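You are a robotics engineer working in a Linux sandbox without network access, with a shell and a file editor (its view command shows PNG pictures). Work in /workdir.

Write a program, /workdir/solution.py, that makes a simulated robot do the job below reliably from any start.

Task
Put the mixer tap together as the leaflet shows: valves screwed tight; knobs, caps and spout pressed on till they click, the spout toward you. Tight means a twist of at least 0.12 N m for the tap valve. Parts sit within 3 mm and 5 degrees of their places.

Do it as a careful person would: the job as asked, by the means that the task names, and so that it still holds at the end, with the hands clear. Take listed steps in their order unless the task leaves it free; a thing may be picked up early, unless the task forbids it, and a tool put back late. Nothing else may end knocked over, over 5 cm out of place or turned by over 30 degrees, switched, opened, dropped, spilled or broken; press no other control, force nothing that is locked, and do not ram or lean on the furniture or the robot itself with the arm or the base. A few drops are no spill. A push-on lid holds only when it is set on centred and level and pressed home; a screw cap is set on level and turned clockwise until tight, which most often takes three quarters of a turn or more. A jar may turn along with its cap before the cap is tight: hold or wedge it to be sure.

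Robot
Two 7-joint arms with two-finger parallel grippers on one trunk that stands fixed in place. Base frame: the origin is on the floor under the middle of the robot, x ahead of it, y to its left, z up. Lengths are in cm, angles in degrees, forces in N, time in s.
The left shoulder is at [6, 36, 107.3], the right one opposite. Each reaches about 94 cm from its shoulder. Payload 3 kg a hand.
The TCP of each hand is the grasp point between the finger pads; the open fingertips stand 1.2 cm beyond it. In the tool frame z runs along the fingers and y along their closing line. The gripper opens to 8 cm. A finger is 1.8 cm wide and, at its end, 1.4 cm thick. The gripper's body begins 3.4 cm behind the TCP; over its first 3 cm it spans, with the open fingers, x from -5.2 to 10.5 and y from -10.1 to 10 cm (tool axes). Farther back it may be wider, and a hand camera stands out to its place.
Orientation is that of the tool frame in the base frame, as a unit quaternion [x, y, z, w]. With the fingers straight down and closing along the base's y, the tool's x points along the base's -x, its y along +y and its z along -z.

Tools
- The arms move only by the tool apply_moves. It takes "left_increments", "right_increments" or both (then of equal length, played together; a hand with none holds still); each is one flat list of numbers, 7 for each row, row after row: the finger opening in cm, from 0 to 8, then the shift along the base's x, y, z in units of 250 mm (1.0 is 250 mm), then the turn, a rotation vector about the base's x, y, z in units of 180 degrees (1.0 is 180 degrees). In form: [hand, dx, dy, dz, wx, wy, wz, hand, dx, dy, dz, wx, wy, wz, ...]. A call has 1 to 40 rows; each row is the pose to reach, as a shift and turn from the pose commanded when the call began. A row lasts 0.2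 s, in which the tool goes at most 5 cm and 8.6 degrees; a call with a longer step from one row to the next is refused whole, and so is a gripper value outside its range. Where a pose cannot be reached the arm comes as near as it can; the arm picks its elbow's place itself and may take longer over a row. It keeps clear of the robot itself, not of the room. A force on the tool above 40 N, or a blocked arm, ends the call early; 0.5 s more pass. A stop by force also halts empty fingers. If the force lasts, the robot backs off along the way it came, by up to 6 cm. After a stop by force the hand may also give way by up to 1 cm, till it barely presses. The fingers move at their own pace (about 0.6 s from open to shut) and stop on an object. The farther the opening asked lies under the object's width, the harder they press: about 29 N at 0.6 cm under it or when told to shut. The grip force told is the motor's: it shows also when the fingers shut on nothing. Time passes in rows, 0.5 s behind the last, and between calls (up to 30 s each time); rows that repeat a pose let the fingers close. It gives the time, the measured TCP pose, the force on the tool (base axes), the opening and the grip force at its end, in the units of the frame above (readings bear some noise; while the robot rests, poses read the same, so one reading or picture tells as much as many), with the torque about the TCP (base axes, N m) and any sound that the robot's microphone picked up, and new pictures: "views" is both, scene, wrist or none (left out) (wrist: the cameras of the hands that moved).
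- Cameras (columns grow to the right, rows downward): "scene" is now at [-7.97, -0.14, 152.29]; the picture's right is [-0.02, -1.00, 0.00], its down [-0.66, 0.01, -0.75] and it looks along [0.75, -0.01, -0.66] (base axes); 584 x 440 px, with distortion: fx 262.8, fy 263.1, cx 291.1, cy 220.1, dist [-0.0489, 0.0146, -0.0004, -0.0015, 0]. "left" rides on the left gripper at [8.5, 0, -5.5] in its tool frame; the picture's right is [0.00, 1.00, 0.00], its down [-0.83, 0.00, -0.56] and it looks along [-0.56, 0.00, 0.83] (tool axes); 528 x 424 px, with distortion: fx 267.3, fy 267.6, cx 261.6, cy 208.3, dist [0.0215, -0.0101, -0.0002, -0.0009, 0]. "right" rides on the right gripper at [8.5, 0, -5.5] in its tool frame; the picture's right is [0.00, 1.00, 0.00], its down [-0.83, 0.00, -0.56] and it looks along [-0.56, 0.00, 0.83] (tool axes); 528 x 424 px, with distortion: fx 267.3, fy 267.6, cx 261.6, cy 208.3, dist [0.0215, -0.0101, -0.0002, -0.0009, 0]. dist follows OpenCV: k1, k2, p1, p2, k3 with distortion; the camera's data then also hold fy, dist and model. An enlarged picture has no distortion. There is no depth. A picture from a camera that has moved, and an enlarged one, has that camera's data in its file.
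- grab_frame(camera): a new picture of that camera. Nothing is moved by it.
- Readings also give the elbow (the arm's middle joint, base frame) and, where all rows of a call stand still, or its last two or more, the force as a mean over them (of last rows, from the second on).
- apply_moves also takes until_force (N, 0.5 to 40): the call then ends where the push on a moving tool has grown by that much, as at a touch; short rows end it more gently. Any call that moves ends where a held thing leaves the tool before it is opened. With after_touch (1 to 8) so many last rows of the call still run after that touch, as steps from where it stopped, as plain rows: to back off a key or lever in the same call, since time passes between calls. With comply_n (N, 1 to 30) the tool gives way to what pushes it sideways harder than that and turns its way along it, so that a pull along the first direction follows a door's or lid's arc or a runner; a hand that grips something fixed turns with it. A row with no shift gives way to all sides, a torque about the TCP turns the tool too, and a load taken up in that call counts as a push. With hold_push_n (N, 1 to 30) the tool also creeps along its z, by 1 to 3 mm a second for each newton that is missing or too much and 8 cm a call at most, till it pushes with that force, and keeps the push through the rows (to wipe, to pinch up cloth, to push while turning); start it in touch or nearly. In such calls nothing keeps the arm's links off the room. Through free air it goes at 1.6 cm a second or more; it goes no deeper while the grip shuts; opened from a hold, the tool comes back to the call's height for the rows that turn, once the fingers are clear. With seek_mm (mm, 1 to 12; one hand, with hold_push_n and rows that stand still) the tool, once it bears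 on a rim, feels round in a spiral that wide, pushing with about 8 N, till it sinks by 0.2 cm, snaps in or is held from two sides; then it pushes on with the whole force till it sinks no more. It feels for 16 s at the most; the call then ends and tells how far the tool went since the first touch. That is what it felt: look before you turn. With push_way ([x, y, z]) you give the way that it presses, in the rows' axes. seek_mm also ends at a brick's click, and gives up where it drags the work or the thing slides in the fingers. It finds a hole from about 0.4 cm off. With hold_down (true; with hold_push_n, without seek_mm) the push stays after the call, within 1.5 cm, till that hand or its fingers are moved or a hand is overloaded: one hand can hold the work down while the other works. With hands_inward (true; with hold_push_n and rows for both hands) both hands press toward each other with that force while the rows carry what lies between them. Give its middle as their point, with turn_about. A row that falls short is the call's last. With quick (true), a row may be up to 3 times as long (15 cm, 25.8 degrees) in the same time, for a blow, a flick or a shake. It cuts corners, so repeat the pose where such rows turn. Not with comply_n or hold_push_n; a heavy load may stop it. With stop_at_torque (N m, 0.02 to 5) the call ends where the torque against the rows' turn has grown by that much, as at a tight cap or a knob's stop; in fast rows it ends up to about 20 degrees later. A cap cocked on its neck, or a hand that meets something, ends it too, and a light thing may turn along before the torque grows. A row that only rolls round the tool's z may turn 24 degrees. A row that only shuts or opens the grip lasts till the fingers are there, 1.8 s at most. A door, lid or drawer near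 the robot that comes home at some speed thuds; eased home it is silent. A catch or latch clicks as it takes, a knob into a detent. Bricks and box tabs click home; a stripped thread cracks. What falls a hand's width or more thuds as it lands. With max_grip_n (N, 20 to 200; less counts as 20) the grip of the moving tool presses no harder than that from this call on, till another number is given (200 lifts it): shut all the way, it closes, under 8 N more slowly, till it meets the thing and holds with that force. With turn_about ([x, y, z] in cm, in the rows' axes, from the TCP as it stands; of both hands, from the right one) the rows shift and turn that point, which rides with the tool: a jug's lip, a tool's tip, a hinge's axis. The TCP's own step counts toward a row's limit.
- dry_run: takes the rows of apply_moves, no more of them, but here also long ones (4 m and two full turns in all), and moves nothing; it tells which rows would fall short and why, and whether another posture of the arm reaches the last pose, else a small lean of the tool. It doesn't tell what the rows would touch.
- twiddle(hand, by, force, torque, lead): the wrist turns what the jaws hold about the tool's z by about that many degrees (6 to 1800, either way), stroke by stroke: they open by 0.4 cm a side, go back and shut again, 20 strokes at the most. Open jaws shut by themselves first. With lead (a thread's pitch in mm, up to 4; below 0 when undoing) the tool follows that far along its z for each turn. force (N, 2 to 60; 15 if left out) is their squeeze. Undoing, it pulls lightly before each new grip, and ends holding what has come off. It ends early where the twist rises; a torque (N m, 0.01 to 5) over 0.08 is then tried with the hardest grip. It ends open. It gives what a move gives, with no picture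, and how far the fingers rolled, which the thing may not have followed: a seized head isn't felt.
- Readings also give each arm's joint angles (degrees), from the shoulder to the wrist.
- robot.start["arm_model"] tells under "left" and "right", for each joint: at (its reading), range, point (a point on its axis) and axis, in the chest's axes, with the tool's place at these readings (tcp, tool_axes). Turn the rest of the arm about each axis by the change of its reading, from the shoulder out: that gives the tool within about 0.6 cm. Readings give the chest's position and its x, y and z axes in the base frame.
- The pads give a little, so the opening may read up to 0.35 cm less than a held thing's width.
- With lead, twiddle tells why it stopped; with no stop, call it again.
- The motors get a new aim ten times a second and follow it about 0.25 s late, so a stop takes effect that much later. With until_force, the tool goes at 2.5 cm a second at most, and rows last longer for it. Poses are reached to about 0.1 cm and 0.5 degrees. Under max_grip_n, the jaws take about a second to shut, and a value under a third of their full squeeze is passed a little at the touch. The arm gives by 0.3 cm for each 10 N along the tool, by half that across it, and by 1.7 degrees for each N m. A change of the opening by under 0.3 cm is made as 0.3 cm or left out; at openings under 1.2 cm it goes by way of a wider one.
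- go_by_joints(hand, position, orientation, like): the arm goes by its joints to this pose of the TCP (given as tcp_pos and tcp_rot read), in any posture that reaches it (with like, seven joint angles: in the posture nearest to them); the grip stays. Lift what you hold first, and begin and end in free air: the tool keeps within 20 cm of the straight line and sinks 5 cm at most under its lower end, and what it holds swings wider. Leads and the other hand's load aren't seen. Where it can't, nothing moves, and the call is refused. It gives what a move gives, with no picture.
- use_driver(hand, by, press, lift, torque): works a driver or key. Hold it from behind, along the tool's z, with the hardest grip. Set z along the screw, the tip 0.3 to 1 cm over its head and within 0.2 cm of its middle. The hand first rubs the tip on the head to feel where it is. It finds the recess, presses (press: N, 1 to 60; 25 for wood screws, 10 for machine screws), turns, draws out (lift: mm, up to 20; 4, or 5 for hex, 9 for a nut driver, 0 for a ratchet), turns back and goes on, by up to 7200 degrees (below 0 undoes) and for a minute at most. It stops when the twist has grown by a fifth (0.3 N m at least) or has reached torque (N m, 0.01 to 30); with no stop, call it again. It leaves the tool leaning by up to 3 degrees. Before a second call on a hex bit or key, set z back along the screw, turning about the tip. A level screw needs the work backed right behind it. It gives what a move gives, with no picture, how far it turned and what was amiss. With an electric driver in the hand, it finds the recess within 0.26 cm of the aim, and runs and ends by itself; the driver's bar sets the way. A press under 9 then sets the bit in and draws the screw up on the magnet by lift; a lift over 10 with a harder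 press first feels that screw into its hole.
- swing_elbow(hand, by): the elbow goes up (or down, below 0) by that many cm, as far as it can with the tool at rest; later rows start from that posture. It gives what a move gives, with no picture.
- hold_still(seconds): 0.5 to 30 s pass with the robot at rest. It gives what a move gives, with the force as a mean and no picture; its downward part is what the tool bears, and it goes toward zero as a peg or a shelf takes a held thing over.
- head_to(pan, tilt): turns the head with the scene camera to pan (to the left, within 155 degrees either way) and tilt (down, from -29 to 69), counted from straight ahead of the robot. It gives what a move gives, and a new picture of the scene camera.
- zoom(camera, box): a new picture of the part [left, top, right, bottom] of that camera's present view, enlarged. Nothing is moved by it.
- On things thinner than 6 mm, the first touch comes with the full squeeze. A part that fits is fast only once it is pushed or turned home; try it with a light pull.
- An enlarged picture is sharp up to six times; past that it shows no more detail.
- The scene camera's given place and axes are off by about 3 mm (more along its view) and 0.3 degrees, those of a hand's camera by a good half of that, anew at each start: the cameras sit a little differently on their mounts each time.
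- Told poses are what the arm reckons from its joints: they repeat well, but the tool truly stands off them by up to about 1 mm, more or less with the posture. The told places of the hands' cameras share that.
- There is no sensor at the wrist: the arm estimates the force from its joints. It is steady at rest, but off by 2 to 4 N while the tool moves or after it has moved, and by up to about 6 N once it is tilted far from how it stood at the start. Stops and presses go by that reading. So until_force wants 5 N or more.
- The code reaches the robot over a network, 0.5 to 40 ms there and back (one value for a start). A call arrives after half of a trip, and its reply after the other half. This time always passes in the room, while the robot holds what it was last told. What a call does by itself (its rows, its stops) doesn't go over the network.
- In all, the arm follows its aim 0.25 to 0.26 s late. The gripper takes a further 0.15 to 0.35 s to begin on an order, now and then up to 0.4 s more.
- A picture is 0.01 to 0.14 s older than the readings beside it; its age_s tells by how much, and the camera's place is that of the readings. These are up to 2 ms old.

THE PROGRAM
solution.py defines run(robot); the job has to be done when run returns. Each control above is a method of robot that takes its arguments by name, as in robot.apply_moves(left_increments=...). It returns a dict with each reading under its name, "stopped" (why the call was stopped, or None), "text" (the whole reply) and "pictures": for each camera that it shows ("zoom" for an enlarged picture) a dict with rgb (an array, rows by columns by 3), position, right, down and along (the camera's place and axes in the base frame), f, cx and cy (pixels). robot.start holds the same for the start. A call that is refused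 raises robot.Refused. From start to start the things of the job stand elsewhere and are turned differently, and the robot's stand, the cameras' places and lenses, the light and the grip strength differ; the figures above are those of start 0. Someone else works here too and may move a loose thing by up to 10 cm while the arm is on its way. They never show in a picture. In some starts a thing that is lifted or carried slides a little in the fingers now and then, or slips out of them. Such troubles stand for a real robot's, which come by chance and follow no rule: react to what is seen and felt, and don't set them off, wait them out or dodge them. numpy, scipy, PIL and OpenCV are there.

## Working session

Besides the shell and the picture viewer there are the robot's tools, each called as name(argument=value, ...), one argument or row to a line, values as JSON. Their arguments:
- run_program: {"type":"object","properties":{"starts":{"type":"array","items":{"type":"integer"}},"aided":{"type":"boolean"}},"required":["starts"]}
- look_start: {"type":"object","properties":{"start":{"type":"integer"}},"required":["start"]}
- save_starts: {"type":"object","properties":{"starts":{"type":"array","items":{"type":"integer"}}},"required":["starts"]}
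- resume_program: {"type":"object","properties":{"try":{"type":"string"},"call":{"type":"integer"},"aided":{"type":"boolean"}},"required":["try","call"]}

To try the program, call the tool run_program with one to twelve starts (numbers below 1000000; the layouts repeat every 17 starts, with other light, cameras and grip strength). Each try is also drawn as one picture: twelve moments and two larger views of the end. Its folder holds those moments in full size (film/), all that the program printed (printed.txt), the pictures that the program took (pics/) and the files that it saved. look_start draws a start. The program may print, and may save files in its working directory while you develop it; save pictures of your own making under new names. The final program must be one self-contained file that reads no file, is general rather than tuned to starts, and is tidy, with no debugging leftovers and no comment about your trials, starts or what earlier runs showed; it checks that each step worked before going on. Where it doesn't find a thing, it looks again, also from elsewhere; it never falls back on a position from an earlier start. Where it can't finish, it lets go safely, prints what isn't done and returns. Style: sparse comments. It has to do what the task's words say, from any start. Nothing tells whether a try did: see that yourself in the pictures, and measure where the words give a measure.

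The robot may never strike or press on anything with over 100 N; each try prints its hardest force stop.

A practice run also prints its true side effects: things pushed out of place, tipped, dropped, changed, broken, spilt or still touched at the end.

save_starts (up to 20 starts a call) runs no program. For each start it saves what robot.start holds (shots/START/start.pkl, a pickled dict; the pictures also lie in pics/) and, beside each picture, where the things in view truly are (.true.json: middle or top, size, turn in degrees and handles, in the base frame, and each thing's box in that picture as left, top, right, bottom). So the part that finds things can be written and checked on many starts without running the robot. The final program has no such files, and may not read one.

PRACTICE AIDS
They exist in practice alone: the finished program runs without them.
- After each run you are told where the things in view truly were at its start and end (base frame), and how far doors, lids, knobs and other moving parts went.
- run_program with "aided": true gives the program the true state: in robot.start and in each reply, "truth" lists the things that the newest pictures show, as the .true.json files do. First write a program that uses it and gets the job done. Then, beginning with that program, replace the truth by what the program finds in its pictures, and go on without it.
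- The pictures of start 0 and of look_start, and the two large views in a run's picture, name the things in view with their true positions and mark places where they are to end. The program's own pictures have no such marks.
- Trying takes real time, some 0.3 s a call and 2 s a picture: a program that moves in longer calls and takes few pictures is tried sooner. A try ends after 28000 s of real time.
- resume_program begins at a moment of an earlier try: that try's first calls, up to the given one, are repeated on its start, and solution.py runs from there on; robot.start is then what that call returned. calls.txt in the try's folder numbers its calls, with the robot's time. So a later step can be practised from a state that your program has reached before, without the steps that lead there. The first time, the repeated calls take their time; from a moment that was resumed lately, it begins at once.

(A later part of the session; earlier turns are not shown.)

run_program(
  starts=[68,69,70,71,72,73],
  aided=true,
)

```text
start 68: the program ran to its end; ended at 2464 s after 881 calls; force stops 0; side effects: none; picture: runs/052_start68/film.png
truly, at the start (base frame, cm): valve seal middle [70.4, -23.0, 76.4], turned 173.0 degrees; valve seal middle [75.4, -23.7, 76.4], turned 173.0 degrees; spout ring middle [80.3, -24.3, 76.4], turned 173.0 degrees; spout collar middle [64.7, 3.5, 74.6], turned 126.0 degrees; flow insert middle [58.4, -8.1, 74.8], turned 17.0 degrees; washer jumper middle [63.8, 12.3, 75.4], turned 37.0 degrees; valve shroud middle [85.7, 23.3, 76.1], turned 55.0 degrees; washer jumper middle [81.6, -10.1, 75.4], turned 25.0 degrees; valve shroud middle [86.2, 4.7, 76.1], turned 147.0 degrees; tap valve middle [64.1, -5.1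, 75.1], turned 39.0 degrees; tap knob middle [72.8, 27.3, 75.5], turned 81.0 degrees; red index cap middle [90.0, 29.7, 74.8], turned 1.0 degrees; tap valve middle [69.9, -4.3, 75.1], turned -83.0 degrees; tap knob middle [64.4, 23.3, 75.5], turned -144.0 degrees; blue index cap middle [69.7, -11.2, 74.8], turned -70.0 degrees; swan-neck spout middle [89.6, -25.5, 83.1], turned 83.0 degrees
truly, at the end (base frame, cm): valve seal middle [76.0, -2.6, 81.6], turned -133.0 degrees; valve seal middle [76.0, 12.6, 81.6], turned -124.0 degrees; spout ring middle [76.0, 4.9, 84.0], turned -142.0 degrees; spout collar middle [76.0, 4.9, 80.2], turned 126.0 degrees; flow insert middle [76.0, 5.0, 80.6], turned 31.0 degrees; washer jumper middle [75.9, 12.6, 81.6], turned 37.0 degrees; valve shroud middle [76.1, 12.5, 81.7], turned 85.0 degrees; washer jumper middle [76.0, -2.6, 81.6], turned 26.0 degrees; valve shroud middle [76.0, -2.6, 81.7], turned -149.0 degrees; tap valve middle [76.0, -2.6, 83.3], turned 105.0 degrees; tap knob middle [76.0, 12.6, 85.5], turned 79.0 degrees; red index cap middle [76.0, 12.6, 87.3], turned -14.0 degrees; tap valve middle [76.0, 12.6, 83.3], turned -91.0 degrees; tap knob middle [76.0, -2.6, 85.5], turned -160.0 degrees; blue index cap middle [76.0, -2.6, 87.3], turned -69.0 degrees; swan-neck spout middle [92.1, -4.5, 75.2], turned -6.0 degrees
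Trying again: the valve seal slipped out of the hand.
Trying again: the valve seal can't be found.
Trying again: the swan-neck spout slipped out of the hand.
Trying again: the swan-neck spout can't be found.
Trying again: the swan-neck spout can't be found.
Stopped: the swan-neck spout can't be found.
Not fitted: swan-neck spout.

start 69: the program ran to its end; ended at 1307 s after 516 calls; force stops 0; side effects: none; picture: runs/052_start69/film.png
truly, at the start (base frame, cm): valve seal middle [42.0, 0.1, 76.4], turned 130.0 degrees; valve seal middle [45.2, -3.8, 76.4], turned 130.0 degrees; spout ring middle [48.4, -7.6, 76.4], turned 130.0 degrees; spout collar middle [75.6, 37.1, 74.6], turned 81.0 degrees; flow insert middle [59.5, 28.4, 74.8], turned -46.0 degrees; washer jumper middle [48.4, 20.5, 75.4], turned 71.0 degrees; valve shroud middle [81.1, 21.7, 76.1], turned 27.0 degrees; washer jumper middle [45.9, 13.3, 75.4], turned 34.0 degrees; valve shroud middle [62.9, 4.8, 76.1], turned -102.0 degrees; tap valve middle [72.3, 13.2, 75.1], turned 175.0 degrees; tap knob middle [84.4, 30.6, 75.5], turned -158.0 degrees; red index cap middle [81.2, 43.6, 74.8], turned 61.0 degrees; tap valve middle [57.8, 34.7, 75.1], turned 139.0 degrees; tap knob middle [76.2, 51.5, 75.5], turned -109.0 degrees; blue index cap middle [36.2, 7.2, 74.8], turned 101.0 degrees; swan-neck spout middle [54.4, -14.7, 83.1], turned 40.0 degrees
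truly, at the end (base frame, cm): spout ring middle [64.4, 20.5, 84.0], turned -137.0 degrees; spout collar middle [64.4, 20.5, 80.2], turned -171.0 degrees; flow insert middle [64.4, 20.5, 80.6], turned -47.0 degrees; washer jumper middle [59.0, 15.1, 81.6], turned 70.0 degrees; valve shroud middle [69.7, 25.9, 81.7], turned -3.0 degrees; washer jumper middle [69.7, 25.8, 81.6], turned 48.0 degrees; valve shroud middle [58.9, 15.1, 81.7], turned -72.0 degrees; tap valve middle [59.0, 15.1, 83.3], turned -88.0 degrees; tap knob middle [69.7, 25.9, 85.5], turned -128.0 degrees; red index cap middle [69.7, 25.9, 87.3], turned 46.0 degrees; tap valve middle [69.7, 25.9, 83.3], turned -90.0 degrees; tap knob middle [59.0, 15.1, 85.6], turned -94.0 degrees; blue index cap middle [59.0, 15.1, 87.3], turned 130.0 degrees; swan-neck spout middle [61.3, 23.6, 90.0], turned -135.0 degrees; leaflet middle [70.8, -58.1, 87.3], turned 45.0 degrees
Trying again: the spout collar is no longer where it was.
Trying again: the valve seal slipped out of the hand.
Trying again: the swan-neck spout slipped out of the hand.
The tap is assembled.

start 70: the program ran to its end; ended at 422 s after 175 calls; force stops 0; side effects: none; picture: runs/052_start70/film.png
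truly, at the start (base frame, cm): valve seal middle [64.2, -21.8, 76.4], turned -173.0 degrees; valve seal middle [69.1, -21.2, 76.4], turned -173.0 degrees; spout ring middle [74.1, -20.7, 76.4], turned -173.0 degrees; spout collar middle [62.9, 4.1, 74.6], turned 173.0 degrees; flow insert middle [57.4, 9.0, 74.8], turned -22.0 degrees; washer jumper middle [63.1, 20.1, 75.4], turned -178.0 degrees; valve shroud middle [85.4, 24.2, 76.1], turned 155.0 degrees; washer jumper middle [61.4, -9.8, 75.4], turned 179.0 degrees; valve shroud middle [64.7, -4.1, 76.1], turned -80.0 degrees; tap valve middle [66.2, 13.4, 75.1], turned 180.0 degrees; tap knob middle [84.2, 39.4, 75.5], turned 173.0 degrees; red index cap middle [74.1, 29.4, 74.8], turned 27.0 degrees; tap valve middle [73.0, -8.0, 75.1], turned -13.0 degrees; tap knob middle [67.1, 35.4, 75.5], turned -85.0 degrees; blue index cap middle [87.7, -5.4, 74.8], turned -157.0 degrees; swan-neck spout middle [83.3, -19.6, 83.1], turned 97.0 degrees
truly, at the end (base frame, cm): valve seal middle [61.0, 5.4, 74.2], turned -173.0 degrees; valve seal middle [69.1, -21.2, 76.4], turned -173.0 degrees; spout ring middle [74.1, -20.7, 76.4], turned -173.0 degrees; spout collar middle [76.1, 9.9, 80.2], turned -173.0 degrees; flow insert middle [76.0, 9.9, 80.6], turned -8.0 degrees; washer jumper middle [75.9, 17.5, 81.6], turned -179.0 degrees; valve shroud middle [85.4, 24.2, 76.1], turned 155.0 degrees; washer jumper middle [76.0, 2.4, 81.6], turned -152.0 degrees; valve shroud middle [64.7, -4.1, 76.1], turned -80.0 degrees; tap valve middle [66.2, 13.4, 75.1], turned 180.0 degrees; tap knob middle [84.2, 39.4, 75.5], turned 173.0 degrees; red index cap middle [74.1, 29.4, 74.8], turned 27.0 degrees; tap valve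 middle [61.1, 28.0, 75.1], turned -45.0 degrees; tap knob middle [67.1, 35.4, 75.5], turned -85.0 degrees; blue index cap middle [83.4, -8.2, 74.8], turned 173.0 degrees; swan-neck spout middle [83.3, -19.6, 83.1], turned 97.0 degrees
Stopped: out of the left arm's reach.
Not fitted: valve seal, valve seal, spout ring, tap valve, tap valve, valve shroud, valve shroud, tap knob, tap knob, red index cap, blue index cap, swan-neck spout.

start 71: the program ran to its end; ended at 1531 s after 572 calls; force stops 0; side effects: none; picture: runs/052_start71/film.png
truly, at the start (base frame, cm): valve seal middle [34.4, -7.0, 76.4], turned 98.0 degrees; valve seal middle [35.1, -11.9, 76.4], turned 98.0 degrees; spout ring middle [35.9, -16.9, 76.4], turned 98.0 degrees; spout collar middle [54.4, 4.4, 74.6], turned -101.0 degrees; flow insert middle [44.0, -3.6, 74.8], turned -95.0 degrees; washer jumper middle [46.7, 9.0, 75.4], turned -101.0 degrees; valve shroud middle [70.6, -17.7, 76.1], turned 30.0 degrees; washer jumper middle [55.0, -14.8, 75.4], turned -48.0 degrees; valve shroud middle [55.9, -21.7, 76.1], turned -100.0 degrees; tap valve middle [63.5, -20.3, 75.1], turned -103.0 degrees; tap knob middle [90.7, -16.9, 75.5], turned -125.0 degrees; red index cap middle [84.1, -1.3, 74.8], turned -137.0 degrees; tap valve middle [46.3, -19.0, 75.1], turned -23.0 degrees; tap knob middle [80.5, 9.9, 75.5], turned 57.0 degrees; blue index cap middle [48.1, -12.9, 74.8], turned -59.0 degrees; swan-neck spout middle [37.2, -26.1, 83.1], turned 8.0 degrees
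truly, at the end (base frame, cm): valve seal middle [57.4, -5.9, 81.6], turned 32.0 degrees; valve seal middle [72.6, -6.0, 81.6], turned 34.0 degrees; spout ring middle [65.0, -6.0, 84.0], turned 147.0 degrees; spout collar middle [65.1, -6.0, 80.2], turned -101.0 degrees; flow insert middle [65.0, -5.9, 80.6], turned -80.0 degrees; washer jumper middle [72.7, -6.0, 81.6], turned -132.0 degrees; valve shroud middle [57.4, -6.0, 81.7], turned 45.0 degrees; washer jumper middle [57.3, -6.0, 81.6], turned -48.0 degrees; valve shroud middle [72.6, -6.0, 81.7], turned -55.0 degrees; tap valve middle [57.4, -6.0, 83.3], turned 175.0 degrees; tap knob middle [57.4, -6.0, 85.5], turned -116.0 degrees; red index cap middle [72.6, -6.0, 87.3], turned 103.0 degrees; tap valve middle [72.6, -6.0, 83.3], turned -135.0 degrees; tap knob middle [72.6, -6.0, 85.5], turned 43.0 degrees; blue index cap middle [57.4, -6.0, 87.3], turned -75.0 degrees; swan-neck spout middle [65.0, -1.7, 90.0], turned 180.0 degrees
Trying again: the valve seal slipped out of the hand.
Trying again: the jaws didn't close on the valve seal.
Trying again: the swan-neck spout slipped out of the hand.
The tap is assembled.

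start 72: the program ran to its end; ended at 2357 s after 844 calls; force stops 0; side effects: none; picture: runs/052_start72/film.png
truly, at the start (base frame, cm): valve seal middle [75.8, -24.3, 76.4], turned 171.0 degrees; valve seal middle [80.7, -25.1, 76.4], turned 171.0 degrees; spout ring middle [85.7, -25.9, 76.4], turned 171.0 degrees; spout collar middle [73.5, 21.7, 74.6], turned -116.0 degrees; flow insert middle [79.8, 24.4, 74.8], turned -170.0 degrees; washer jumper middle [84.6, -8.0, 75.4], turned -14.0 degrees; valve shroud middle [80.5, 18.7, 76.1], turned -92.0 degrees; washer jumper middle [72.8, -14.2, 75.4], turned 174.0 degrees; valve shroud middle [88.5, 10.3, 76.1], turned -9.0 degrees; tap valve middle [84.5, 30.5, 75.1], turned -117.0 degrees; tap knob middle [62.8, 13.4, 75.5], turned 17.0 degrees; red index cap middle [65.2, 24.0, 74.8], turned -82.0 degrees; tap valve middle [67.7, 2.6, 75.1], turned 134.0 degrees; tap knob middle [69.8, 30.7, 75.5], turned 42.0 degrees; blue index cap middle [78.3, -11.2, 74.8], turned -15.0 degrees; swan-neck spout middle [94.8, -27.4, 83.1], turned 81.0 degrees
truly, at the end (base frame, cm): valve seal middle [76.0, -2.6, 81.6], turned -135.0 degrees; spout ring middle [76.0, 5.0, 84.0], turned 176.0 degrees; spout collar middle [76.0, 4.9, 80.2], turned -132.0 degrees; flow insert middle [76.0, 5.0, 80.6], turned 170.0 degrees; washer jumper middle [75.9, -2.5, 81.6], turned -13.0 degrees; valve shroud middle [75.9, 12.6, 81.7], turned -92.0 degrees; washer jumper middle [76.1, 12.6, 81.6], turned -175.0 degrees; valve shroud middle [76.0, -2.5, 81.7], turned 36.0 degrees; tap valve middle [76.0, -2.6, 83.3], turned 63.0 degrees; tap knob middle [76.0, -2.6, 85.6], turned 119.0 degrees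; red index cap middle [76.0, 12.6, 87.3], turned -82.0 degrees; tap valve middle [76.0, 12.6, 83.3], turned -87.0 degrees; tap knob middle [76.0, 12.6, 85.6], turned 57.0 degrees; blue index cap middle [76.0, -2.6, 87.3], turned -19.0 degrees; swan-neck spout middle [94.0, -25.6, 76.8], turned 64.0 degrees; igniter button cap middle [61.0, 65.6, 75.6], turned 180.0 degrees
Trying again: the valve seal slipped out of the hand.
Trying again: the valve seal slipped out of the hand.
Trying again: the valve seal is no longer where it was.
Trying again: the tap knob slipped out of the hand.
Trying again: the swan-neck spout slipped out of the hand.
Trying again: the swan-neck spout can't be found.
Trying again: the swan-neck spout can't be found.
Stopped: the swan-neck spout can't be found.
Not fitted: swan-neck spout.

start 73: the program ran to its end; ended at 2000 s after 736 calls; force stops 0; side effects: none; picture: runs/052_start73/film.png
truly, at the start (base frame, cm): valve seal middle [72.2, -17.1, 76.4], turned 165.0 degrees; valve seal middle [77.0, -18.4, 76.4], turned 165.0 degrees; spout ring middle [81.8, -19.6, 76.4], turned 165.0 degrees; spout collar middle [66.0, 12.5, 74.6], turned 93.0 degrees; flow insert middle [88.0, 26.0, 74.8], turned 102.0 degrees; washer jumper middle [61.9, -7.9, 75.4], turned -129.0 degrees; valve shroud middle [85.7, 33.6, 76.1], turned 57.0 degrees; washer jumper middle [64.2, -22.4, 75.4], turned 102.0 degrees; valve shroud middle [62.9, -14.2, 76.1], turned -141.0 degrees; tap valve middle [64.7, 33.4, 75.1], turned 57.0 degrees; tap knob middle [83.1, 10.6, 75.5], turned 59.0 degrees; red index cap middle [62.8, 19.4, 74.8], turned -121.0 degrees; tap valve middle [65.7, -2.1, 75.1], turned 102.0 degrees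; tap knob middle [58.9, 45.6, 75.5], turned 153.0 degrees; blue index cap middle [61.1, 3.0, 74.8], turned 96.0 degrees; swan-neck spout middle [90.8, -22.0, 83.1], turned 75.0 degrees
truly, at the end (base frame, cm): spout ring middle [76.0, 5.0, 84.0], turned -149.0 degrees; spout collar middle [76.0, 4.9, 80.2], turned 87.0 degrees; flow insert middle [76.0, 5.0, 80.6], turned 86.0 degrees; washer jumper middle [75.9, 12.6, 81.6], turned -114.0 degrees; valve shroud middle [76.0, -2.7, 81.7], turned 56.0 degrees; valve shroud middle [76.1, 12.6, 81.7], turned -156.0 degrees; tap valve middle [76.0, -2.6, 83.3], turned 122.0 degrees; tap knob middle [76.0, 12.6, 85.5], turned 90.0 degrees; red index cap middle [76.0, 12.6, 87.3], turned -121.0 degrees; tap valve middle [76.0, 12.6, 83.3], turned -136.0 degrees; tap knob middle [76.0, -2.6, 85.6], turned 59.0 degrees; blue index cap middle [76.0, -2.6, 87.3], turned 81.0 degrees; swan-neck spout middle [92.2, -7.5, 75.2], turned -153.0 degrees; parts board middle [79.7, -19.1, 75.7], turned -105.0 degrees; leaflet middle [107.4, 10.7, 87.3], turned -87.0 degrees
Trying again: the spout collar slipped out of the hand.
Trying again: the valve seal slipped out of the hand.
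Trying again: the valve seal is no longer where it was.
Trying again: the swan-neck spout slipped out of the hand.
Trying again: the swan-neck spout is no longer where it was.
Trying again: the swan-neck spout is no longer where it was.
Trying again: the jaws didn't close on the swan-neck spout.
Trying again: the jaws didn't close on the swan-neck spout.
Trying again: the hand didn't get down to the swan-neck spout.
Trying again: increments must be a list of 7 to 280 entries.
Stopped: increments must be a list of 7 to 280 entries.
Stopped: increments must be a list of 7 to 280 entries.
Not fitted: swan-neck spout.
```

```bash
cd /workdir; for s in 68 69 71 72 73; do echo == $s; grep -n -E "DROP|offset|TROUBLE|fallen|GIVEUP|maybe swan|plan swan|found swan|sight swan|grip " runs/052_start$s/notes.txt | awk -F: '{ $1=""; print }' | cut -c1-190 | awk '/DROP swan/{p=1} p' | head -40; done
```

```text
== 68
 355 DROP swan-neck spout [61.043 -7.059 80.   ]
 356 TROUBLE the swan-neck spout slipped out of the hand
 359 maybe swan-neck spout 0.261 [81.107 -3.942 82.692] [ 0.042 -0.006  0.999]
 360 fallen swan-neck spout 0.226 [76.289  0.558 82.731] 2.0 TRUE d[15.79 -4.91 -7.64] tilt 93
 371 maybe swan-neck spout 0.263 [76.787  9.451 75.324] [ 0.999  0.    -0.052]
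 374 fallen swan-neck spout 0.2 [77.641 -0.715 80.404] 158.052 TRUE d[14.5  -3.88 -5.05] tilt 93
 376 maybe swan-neck spout 0.453 [72.708  1.213 82.779] [0.012 0.023 1.   ]
 385 fallen swan-neck spout 0.256 [71.958  1.948 82.67 ] 2.847 TRUE d[20.14 -6.3  -7.58] tilt 93
 387 maybe swan-neck spout 0.185 [47.813 -1.305 82.708] [-0.038  0.     0.999]
 388 fallen swan-neck spout 0.068 [58.157 -1.995 82.822] 0.974 TRUE d[34.09 -2.52 -7.73] tilt 93
 406 maybe swan-neck spout 0.353 [98.595 -8.529 75.324] [ 0.999  0.    -0.052]
 407 fallen swan-neck spout 0.0 [98.595 -8.529 75.324] 93.0 []
 409 TROUBLE the swan-neck spout can't be found
 412 maybe swan-neck spout 0.246 [80.598 -6.386 82.714] [ 0.031 -0.02   0.999]
 417 fallen swan-neck spout 0.184 [75.387  0.667 82.789] 1.267 TRUE d[16.7  -5.02 -7.7 ] tilt 93
 428 maybe swan-neck spout 0.254 [76.787  9.451 75.324] [ 0.999  0.    -0.052]
 431 fallen swan-neck spout 0.241 [77.108 -2.007 81.043] 146.071 TRUE d[14.95 -2.57 -5.68] tilt 93
 432 maybe swan-neck spout 0.227 [80.119 -1.653 82.705] [0.035 0.017 0.999]
 441 fallen swan-neck spout 0.202 [75.953  0.457 82.665] 2.702 TRUE d[16.15 -4.81 -7.58] tilt 93
 443 maybe swan-neck spout 0.449 [72.695  1.322 82.755] [0.013 0.028 1.   ]
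 452 fallen swan-neck spout 0.217 [71.989  1.833 82.713] 2.582 TRUE d[20.11 -6.19 -7.62] tilt 93
 464 maybe swan-neck spout 0.205 [94.85  29.355 82.723] [-0.008  0.034  0.999]
 465 fallen swan-neck spout 0.117 [97.446 19.651 82.765] 1.529 TRUE d[ -5.31 -24.29  -7.67] tilt 93
 471 maybe swan-neck spout 0.35 [98.595 -8.529 75.324] [ 0.999  0.    -0.052]
 472 fallen swan-neck spout 0.0 [98.595 -8.529 75.324] 93.0 []
 474 TROUBLE the swan-neck spout can't be found
 477 maybe swan-neck spout 0.246 [80.61  -6.345 82.64 ] [ 0.05  -0.017  0.999]
 482 fallen swan-neck spout 0.179 [75.782  0.382 82.802] 1.087 TRUE d[16.31 -4.73 -7.71] tilt 93
 493 maybe swan-neck spout 0.261 [77.177  9.45  75.324] [ 0.999  0.    -0.052]
 496 fallen swan-neck spout 0.223 [78.068 -1.69  80.85 ] 147.762 TRUE d[14.01 -2.9  -5.49] tilt 93
 498 maybe swan-neck spout 0.492 [72.626  7.309 82.701] [-0.008 -0.039  0.999]
 501 fallen swan-neck spout 0.05 [74.864  7.075 82.703] 2.222 TRUE d[ 17.29 -11.71  -7.61] tilt 93
 502 maybe swan-neck spout 0.403 [72.71   1.743 82.705] [0.012 0.038 0.999]
 503 fallen swan-neck spout 0.109 [74.464  0.481 82.624] 3.168 TRUE d[17.68 -4.84 -7.54] tilt 93
 504 maybe swan-neck spout 0.181 [73.635 -2.797 82.733] [-0.024  0.022  0.999]
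 513 fallen swan-neck spout 0.123 [74.443 -1.024 82.626] 3.305 TRUE d[17.59 -3.35 -7.54] tilt 93
 527 maybe swan-neck spout 0.216 [95.388 22.397 82.712] [-0.013 -0.035  0.999]
 528 fallen swan-neck spout 0.247 [96.532 21.847 82.576] 3.661 TRUE d[ -4.41 -26.49  -7.49] tilt 93
 531 TROUBLE the swan-neck spout can't be found
== 69
 295 DROP swan-neck spout [57.933  1.557 80.151]
 296 TROUBLE the swan-neck spout slipped out of the hand
 298 maybe swan-neck spout 0.364 [59.517  4.726 75.492] [ 0.999  0.    -0.052]
 303 fallen swan-neck spout 0.485 [62.969 -2.111 75.502] 93.111 TRUE d[ 0.07 -0.07 -0.3 ] tilt 93
 304 found swan-neck spout 0.485 [58.38   5.518 75.95 ] [ 0.877 -0.478 -0.054]
 305 plan swan-neck spout 20.794 ('right', 90.0, False) q=[0, 18] mb=841 t=1192 real=1949 cpu=376
 306 sight swan-neck spout 0.414 [58.389  5.533 75.93 ] [ 0.009  0.014 -0.02 ] [ 0.875 -0.48  -0.054] TRUE d[ 0.08 -0.07 -0.28] tilt 93
 308 grip 1.72 1.93 33.3
== 71
 323 DROP swan-neck spout [ 47.014 -13.504  80.026]
 324 TROUBLE the swan-neck spout slipped out of the hand
 328 maybe swan-neck spout 0.372 [ 45.733 -13.42   75.364] [ 0.999  0.    -0.052]
 331 fallen swan-neck spout 0.475 [ 45.186 -21.639  75.703] 87.695 TRUE d[-0.   -0.07 -0.02] tilt 87
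 332 found swan-neck spout 0.475 [ 46.293 -12.795  75.881] [-0.605 -0.795  0.04 ]
 333 plan swan-neck spout 30.144 ('left', 87.66740420726747, True) q=[0, -7] mb=582 t=1309 real=2066 cpu=396
 336 sight swan-neck spout 0.464 [ 46.261 -12.914  75.887] [-0.032 -0.119  0.006] [-0.606 -0.794  0.04 ] TRUE d[ 0.04  0.05 -0.03] tilt 87
 338 grip 1.72 1.793 31.8
 341 maybe swan-neck spout 0.357 [45.703 13.49  75.364] [ 0.999  0.    -0.052]
 342 fallen swan-neck spout 0.521 [49.919  6.172 75.34 ] 93.151 TRUE d[ 0.04 -0.08 -0.14] tilt 93
 343 found swan-neck spout 0.521 [45.821 14.074 75.819] [-0.051 -0.997 -0.055]
 344 plan swan-neck spout 13.063 ('left', 90.0, False) q=[-17, -11] mb=582 t=1430 real=2265 cpu=460
 347 sight swan-neck spout 0.424 [45.853 14.06  75.812] [ 0.032 -0.014 -0.008] [-0.048 -0.997 -0.055] TRUE d[-0.03 -0.08 -0.13] tilt 93
 349 grip 1.72 1.932 32.1
== 72
 362 DROP swan-neck spout [ 60.944 -14.506  80.041]
 363 TROUBLE the swan-neck spout slipped out of the hand
 372 maybe swan-neck spout 0.209 [92.768 -0.499 82.779] [0.022 0.004 1.   ]
 373 fallen swan-neck spout 0.0 [92.768 -0.499 82.779] 1.258 []
 385 maybe swan-neck spout 0.353 [72.517  0.99  82.773] [0.007 0.022 1.   ]
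 394 fallen swan-neck spout 0.229 [71.897  1.859 82.674] 2.765 TRUE d[ 22.11 -27.31  -5.99] tilt 95
 418 TROUBLE the swan-neck spout can't be found
 423 maybe swan-neck spout 0.209 [92.778 -0.505 82.779] [0.022 0.004 1.   ]
 424 fallen swan-neck spout 0.0 [92.778 -0.505 82.779] 1.267 []
 428 maybe swan-neck spout 0.241 [74.471 -0.233 82.666] [-0.014  0.041  0.999]
 429 fallen swan-neck spout 0.215 [74.961  0.434 82.703] 2.089 TRUE d[ 19.01 -25.89  -6.01] tilt 95
 438 maybe swan-neck spout 0.356 [72.493  0.835 82.651] [0.008 0.047 0.999]
 447 fallen swan-neck spout 0.213 [71.878  1.27  82.573] 3.621 TRUE d[ 22.12 -26.73  -5.89] tilt 95
 466 maybe swan-neck spout 0.196 [95.599  0.886 82.867] [0.018 0.001 1.   ]
 467 fallen swan-neck spout 0.0 [95.599  0.886 82.867] 1.029 []
 473 TROUBLE the swan-neck spout can't be found
 478 maybe swan-neck spout 0.214 [92.795 -0.492 82.77 ] [0.022 0.007 1.   ]
 479 fallen swan-neck spout 0.0 [92.795 -0.492 82.77 ] 1.351 []
 491 maybe swan-neck spout 0.311 [72.487  1.069 82.739] [0.007 0.029 1.   ]
 492 fallen swan-neck spout 0.16 [74.931  0.116 82.727] 1.857 TRUE d[ 19.12 -25.58  -6.04] tilt 95
 511 maybe swan-neck spout 0.29 [95.369 -3.907 82.719] [ 0.001 -0.034  0.999]
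 512 fallen swan-neck spout 0.0 [95.369 -3.907 82.719] 1.926 []
 518 TROUBLE the swan-neck spout can't be found
== 73
 332 DROP swan-neck spout [60.986 -6.956 79.954]
 333 TROUBLE the swan-neck spout slipped out of the hand
 340 maybe swan-neck spout 0.253 [98.617 -1.048 75.318] [ 0.999  0.    -0.052]
 341 fallen swan-neck spout 0.0 [98.617 -1.048 75.318] 93.0 []
 350 maybe swan-neck spout 0.257 [80.744 -3.065 82.643] [0.052 0.    0.999]
 361 fallen swan-neck spout 0.211 [76.107  0.691 82.665] 2.555 
 362 maybe swan-neck spout 0.228 [84.683 -7.105 82.727] [-0.034  0.014  0.999]
 367 fallen swan-neck spout 0.04 [ 91.964 -10.094  82.788] 1.397 
 369 maybe swan-neck spout 0.291 [75.434 -1.525 82.603] [-0.031  0.052  0.998]
 374 fallen swan-neck spout 0.078 [78.564 -1.037 82.651] 2.746 
 375 maybe swan-neck spout 0.252 [75.619  4.849 75.318] [ 0.999  0.    -0.052]
 384 fallen swan-neck spout 0.377 [79.131 -0.665 79.973] 156.62 
 385 found swan-neck spout 0.377 [75.558  5.381 85.463] [ 0.296 -0.264 -0.918]
 386 plan swan-neck spout 58.709 ('right', 108.5174962309339, True) q=[1, 0] mb=687 t=1606 real=2618 cpu=586
 391 sight swan-neck spout 0.145 [76.137  5.584 85.464] [0.579 0.203 0.001] [ 0.265 -0.295 -0.918] 
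 392 TROUBLE the swan-neck spout is no longer where it was
 398 maybe swan-neck spout 0.253 [98.617 -1.048 75.318] [ 0.999  0.    -0.052]
 399 fallen swan-neck spout 0.0 [98.617 -1.048 75.318] 93.0 []
 405 maybe swan-neck spout 0.257 [80.761 -3.056 82.677] [0.045 0.001 0.999]
 416 fallen swan-neck spout 0.22 [76.103  0.711 82.684] 2.353 
 418 maybe swan-neck spout 0.473 [72.565  1.358 82.726] [0.006 0.033 0.999]
 419 fallen swan-neck spout 0.12 [77.143 -5.478 82.629] 2.959 
 420 maybe swan-neck spout 0.253 [76.01   5.238 75.318] [ 0.999  0.    -0.052]
 429 fallen swan-neck spout 0.383 [78.222 -1.181 80.12 ] 153.863 
 430 found swan-neck spout 0.383 [75.661  5.58  85.335] [ 0.281 -0.339 -0.898]
 431 plan swan-neck spout 32.835 ('right', 118.69124030211681, True) q=[2, 0] mb=687 t=1813 real=2917 cpu=695
 436 sight swan-neck spout 0.047 [76.421  6.623 85.337] [0.76  1.043 0.002] [ 0.237 -0.371 -0.898] 
 437 TROUBLE the swan-neck spout is no longer where it was
 439 maybe swan-neck spout 0.306 [79.525  9.008 82.775] [-0.006 -0.024  1.   ]
 446 fallen swan-neck spout 0.134 [79.076  9.921 82.778] 1.287 
 449 plan swan-neck spout 3.882 ('left', 7.999999999999981, False) q=[3, 0] mb=687 t=1906 real=3028 cpu=718
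 450 sight swan-neck spout 0.344 [76.029  4.531 82.106] [-0.226 -0.34   0.001] [-0.032  0.033  0.999] 
 452 grip 0.0 1.958 17.7
 453 TROUBLE the jaws didn't close on the swan-neck spout
 454 plan swan-neck spout 2.995 ('left', 7.999999999999981, False) q=[-18, 0] mb=687 t=1928 real=3053 cpu=723
 455 sight swan-neck spout 0.314 [76.249  3.95  82.105] [ 0.22 -0.58 -0.  ] [-0.056  0.019  0.998] 
 457 grip 0.0 1.958 19.7
 458 TROUBLE the jaws didn't close on the swan-neck spout
 459 plan swan-neck spout 9.008 ('left', 7.999999999999981, False) q=[-23, 0] mb=687 t=1945 real=3076 cpu=729
 460 sight swan-neck spout 0.295 [76.516  3.983 82.109] [0.267 0.032 0.004] [-0.056 -0.003  0.998] 
```

```bash
cd /workdir && tail -32 runs/052_start73/notes.txt | cut -c1-260; tail -8 runs/052_start73/calls.txt
```

```text
435 flown [  10.   55.    9.   39.   29.   86. -106.]
436 sight swan-neck spout 0.047 [76.421  6.623 85.337] [0.76  1.043 0.002] [ 0.237 -0.371 -0.898] 
437 TROUBLE the swan-neck spout is no longer where it was
438 hunt [78.989 -0.008 73.984] ['swan-neck spout']
439 maybe swan-neck spout 0.306 [79.525  9.008 82.775] [-0.006 -0.024  1.   ]
440 fly right True 3.0 [ 41.  42. -20.  56.  16.  72. -16.] [ 22.  46.   1.  51.   9.  77. -59.]
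441 flown [ 21.  46.   3.  51.   8.  77. -59.]
442 fly right True 3.0 [ 21.  48.   3.  46.   7.  81. -58.] [-34. -30.   0. 142.   0.  67.   0.]
443 flown [-34. -30.  -1. 142.  -1.  68.   1.]
444 fly left True 3.0 [-34. -30.  -1. 142.  -0.  68.   0.] [ 18.  49.  -0.  45.  -1.  87. -62.]
445 flown [ 18.  49.   1.  44.  -2.  87. -61.]
446 fallen swan-neck spout 0.134 [79.076  9.921 82.778] 1.287 
447 hunt [72.989  0.004 73.984] ['swan-neck spout']
448 after swan-neck spout 0.252 0.0 [ 0.256 -0.127 -1.72 ] [ 0.006  0.999 -0.036] 
449 plan swan-neck spout 3.882 ('left', 7.999999999999981, False) q=[3, 0] mb=687 t=1906 real=3028 cpu=718
450 sight swan-neck spout 0.344 [76.029  4.531 82.106] [-0.226 -0.34   0.001] [-0.032  0.033  0.999] 
451 down [ 0.023  0.013 -0.017] 3.0 [-0.9 -0.4  1.5] False
452 grip 0.0 1.958 17.7
453 TROUBLE the jaws didn't close on the swan-neck spout
454 plan swan-neck spout 2.995 ('left', 7.999999999999981, False) q=[-18, 0] mb=687 t=1928 real=3053 cpu=723
455 sight swan-neck spout 0.314 [76.249  3.95  82.105] [ 0.22 -0.58 -0.  ] [-0.056  0.019  0.998] 
456 down [-0.005 -0.001 -0.127] 3.0 [0.  0.3 2. ] False
457 grip 0.0 1.958 19.7
458 TROUBLE the jaws didn't close on the swan-neck spout
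459 plan swan-neck spout 9.008 ('left', 7.999999999999981, False) q=[-23, 0] mb=687 t=1945 real=3076 cpu=729
460 sight swan-neck spout 0.295 [76.516  3.983 82.109] [0.267 0.032 0.004] [-0.056 -0.003  0.998] 
461 down [-0.023  0.092  4.739] 3.0 [-1.8  0.2 -0.7] False
462 TROUBLE the hand didn't get down to the swan-neck spout
463 plan swan-neck spout 22.525 ('right', 7.999999999999981, False) q=[-93, 0] mb=687 t=1957 real=3111 cpu=752
464 TROUBLE increments must be a list of 7 to 280 entries
465 plan swan-neck spout 22.525 ('right', 7.999999999999981, False) q=[-95, 0] mb=687 t=1978 real=3144 cpu=770
466 TROUBLE increments must be a list of 7 to 280 entries
726 1949.1 s apply_moves
727 1949.1 s zoom
728 1954.5 s apply_moves
729 1955.9 s apply_moves
730 1956.6 s apply_moves
731 1977.5 s apply_moves
732 1997.1 s apply_moves
733 1999.8 s apply_moves
```

```bash
cd /workdir && sed -n 345,358p runs/052_start68/notes.txt | cut -c1-250; ls runs/052_start68/film; sed -n 352,364p runs/052_start72/notes.txt | cut -c1-250; grep -n "DROP" -A3 runs/052_start73/notes.txt | cut -c1-200
```

```text
345 in [] [-0.     0.034  5.406] 5.25 [-0.1  0.1  0.9] TRUE d[-0.02 -0.08  0.03] tilt 0
346 event right apply_moves None ['heard: snap'] [76.01 -2.63 89.21] 0.0
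347 press 18 ['heard: snap'] [76.01 -2.63 89.21] [-2.5 -1.3 18.2]
348 after blue index cap 0.714 0.921 [0.005 0.    4.993] [ 0.001 -0.001  1.   ] TRUE d[-0.03 -0.04  0.15] tilt 0
349 seated True True True
350 plan swan-neck spout 10.003 ('right', 7.999999999999981, False) q=[0, 1] mb=558 t=1438 real=2279 cpu=453
351 sight swan-neck spout 0.535 [ 85.115 -24.882  75.208] [-0.069  0.029  0.017] [ 0.026 -0.003  1.   ] TRUE d[-0.12  0.01  0.21] tilt 2
352 down [0.043 0.076 0.102] 3.0 [-3.  -0.1  0.4] False
353 grip 1.77 1.958 17.7
354 rack 0.122 0.413
355 DROP swan-neck spout [61.043 -7.059 80.   ]
356 TROUBLE the swan-neck spout slipped out of the hand
357 hunt [62.965 -8.054 73.99 ] ['swan-neck spout']
358 hunt [74.965 -8.076 73.99 ] ['swan-neck spout']
00_0s.png
01_45s.png
02_113s.png
03_253s.png
04_422s.png
05_663s.png
06_893s.png
07_1300s.png
08_1547s.png
09_1839s.png
10_2150s.png
11_2464s.png
352 in [] [0.018 0.027 5.486] 5.25 [ 0.2 -1.1  5.4] TRUE d[-0.03  0.05  0.07] tilt 1
353 event right apply_moves None ['heard: snap'] [76.34  -2.15  89.296] 0.0
354 press 18 ['heard: snap'] [76.34  -2.15  89.296] [-0.8  0.7 18.4]
355 after blue index cap 0.712 0.946 [0.03  0.033 4.976] [-0.007 -0.007  1.   ] TRUE d[-0.04 -0.05  0.18] tilt 0
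356 seated True True True
357 plan swan-neck spout 11.185 ('right', 25.000000000000004, False) q=[0, 3] mb=664 t=1674 real=2642 cpu=698
358 sight swan-neck spout 0.549 [ 91.64  -26.921  75.195] [-0.092  0.048  0.001] [ 0.03  -0.005  1.   ] TRUE d[-0.14  0.17  0.24] tilt 2
359 down [-0.004  0.022 -0.013] 3.0 [ 0.7 -0.1  1.4] False
360 grip 1.77 1.958 42.5
361 rack 0.164 0.424
362 DROP swan-neck spout [ 60.944 -14.506  80.041]
363 TROUBLE the swan-neck spout slipped out of the hand
364 fly right True 3.0 [ 74.  -5. -49. 125. -31.  40.  56.] [  27.   -1.   -0.  119.  -27.   50. -107.]
125:125 DROP valve seal [ 72.993 -16.224  78.706]
126-126 TROUBLE the valve seal slipped out of the hand
127-127 hunt [ 72.953 -17.996  73.984] ['valve seal']
128-128 maybe valve seal 0.594 [ 73.645 -14.374  75.581] [-0. -0.  1.]
--
332:332 DROP swan-neck spout [60.986 -6.956 79.954]
333-333 TROUBLE the swan-neck spout slipped out of the hand
334-334 fly right True 3.0 [ 52.   6. -22. 112. -14.  51.  54.] [  27.   -3.    0.  124.  -19.   37. -139.]
335-335 flown [  29.   -3.   -1.  124.  -19.   37. -140.]
```

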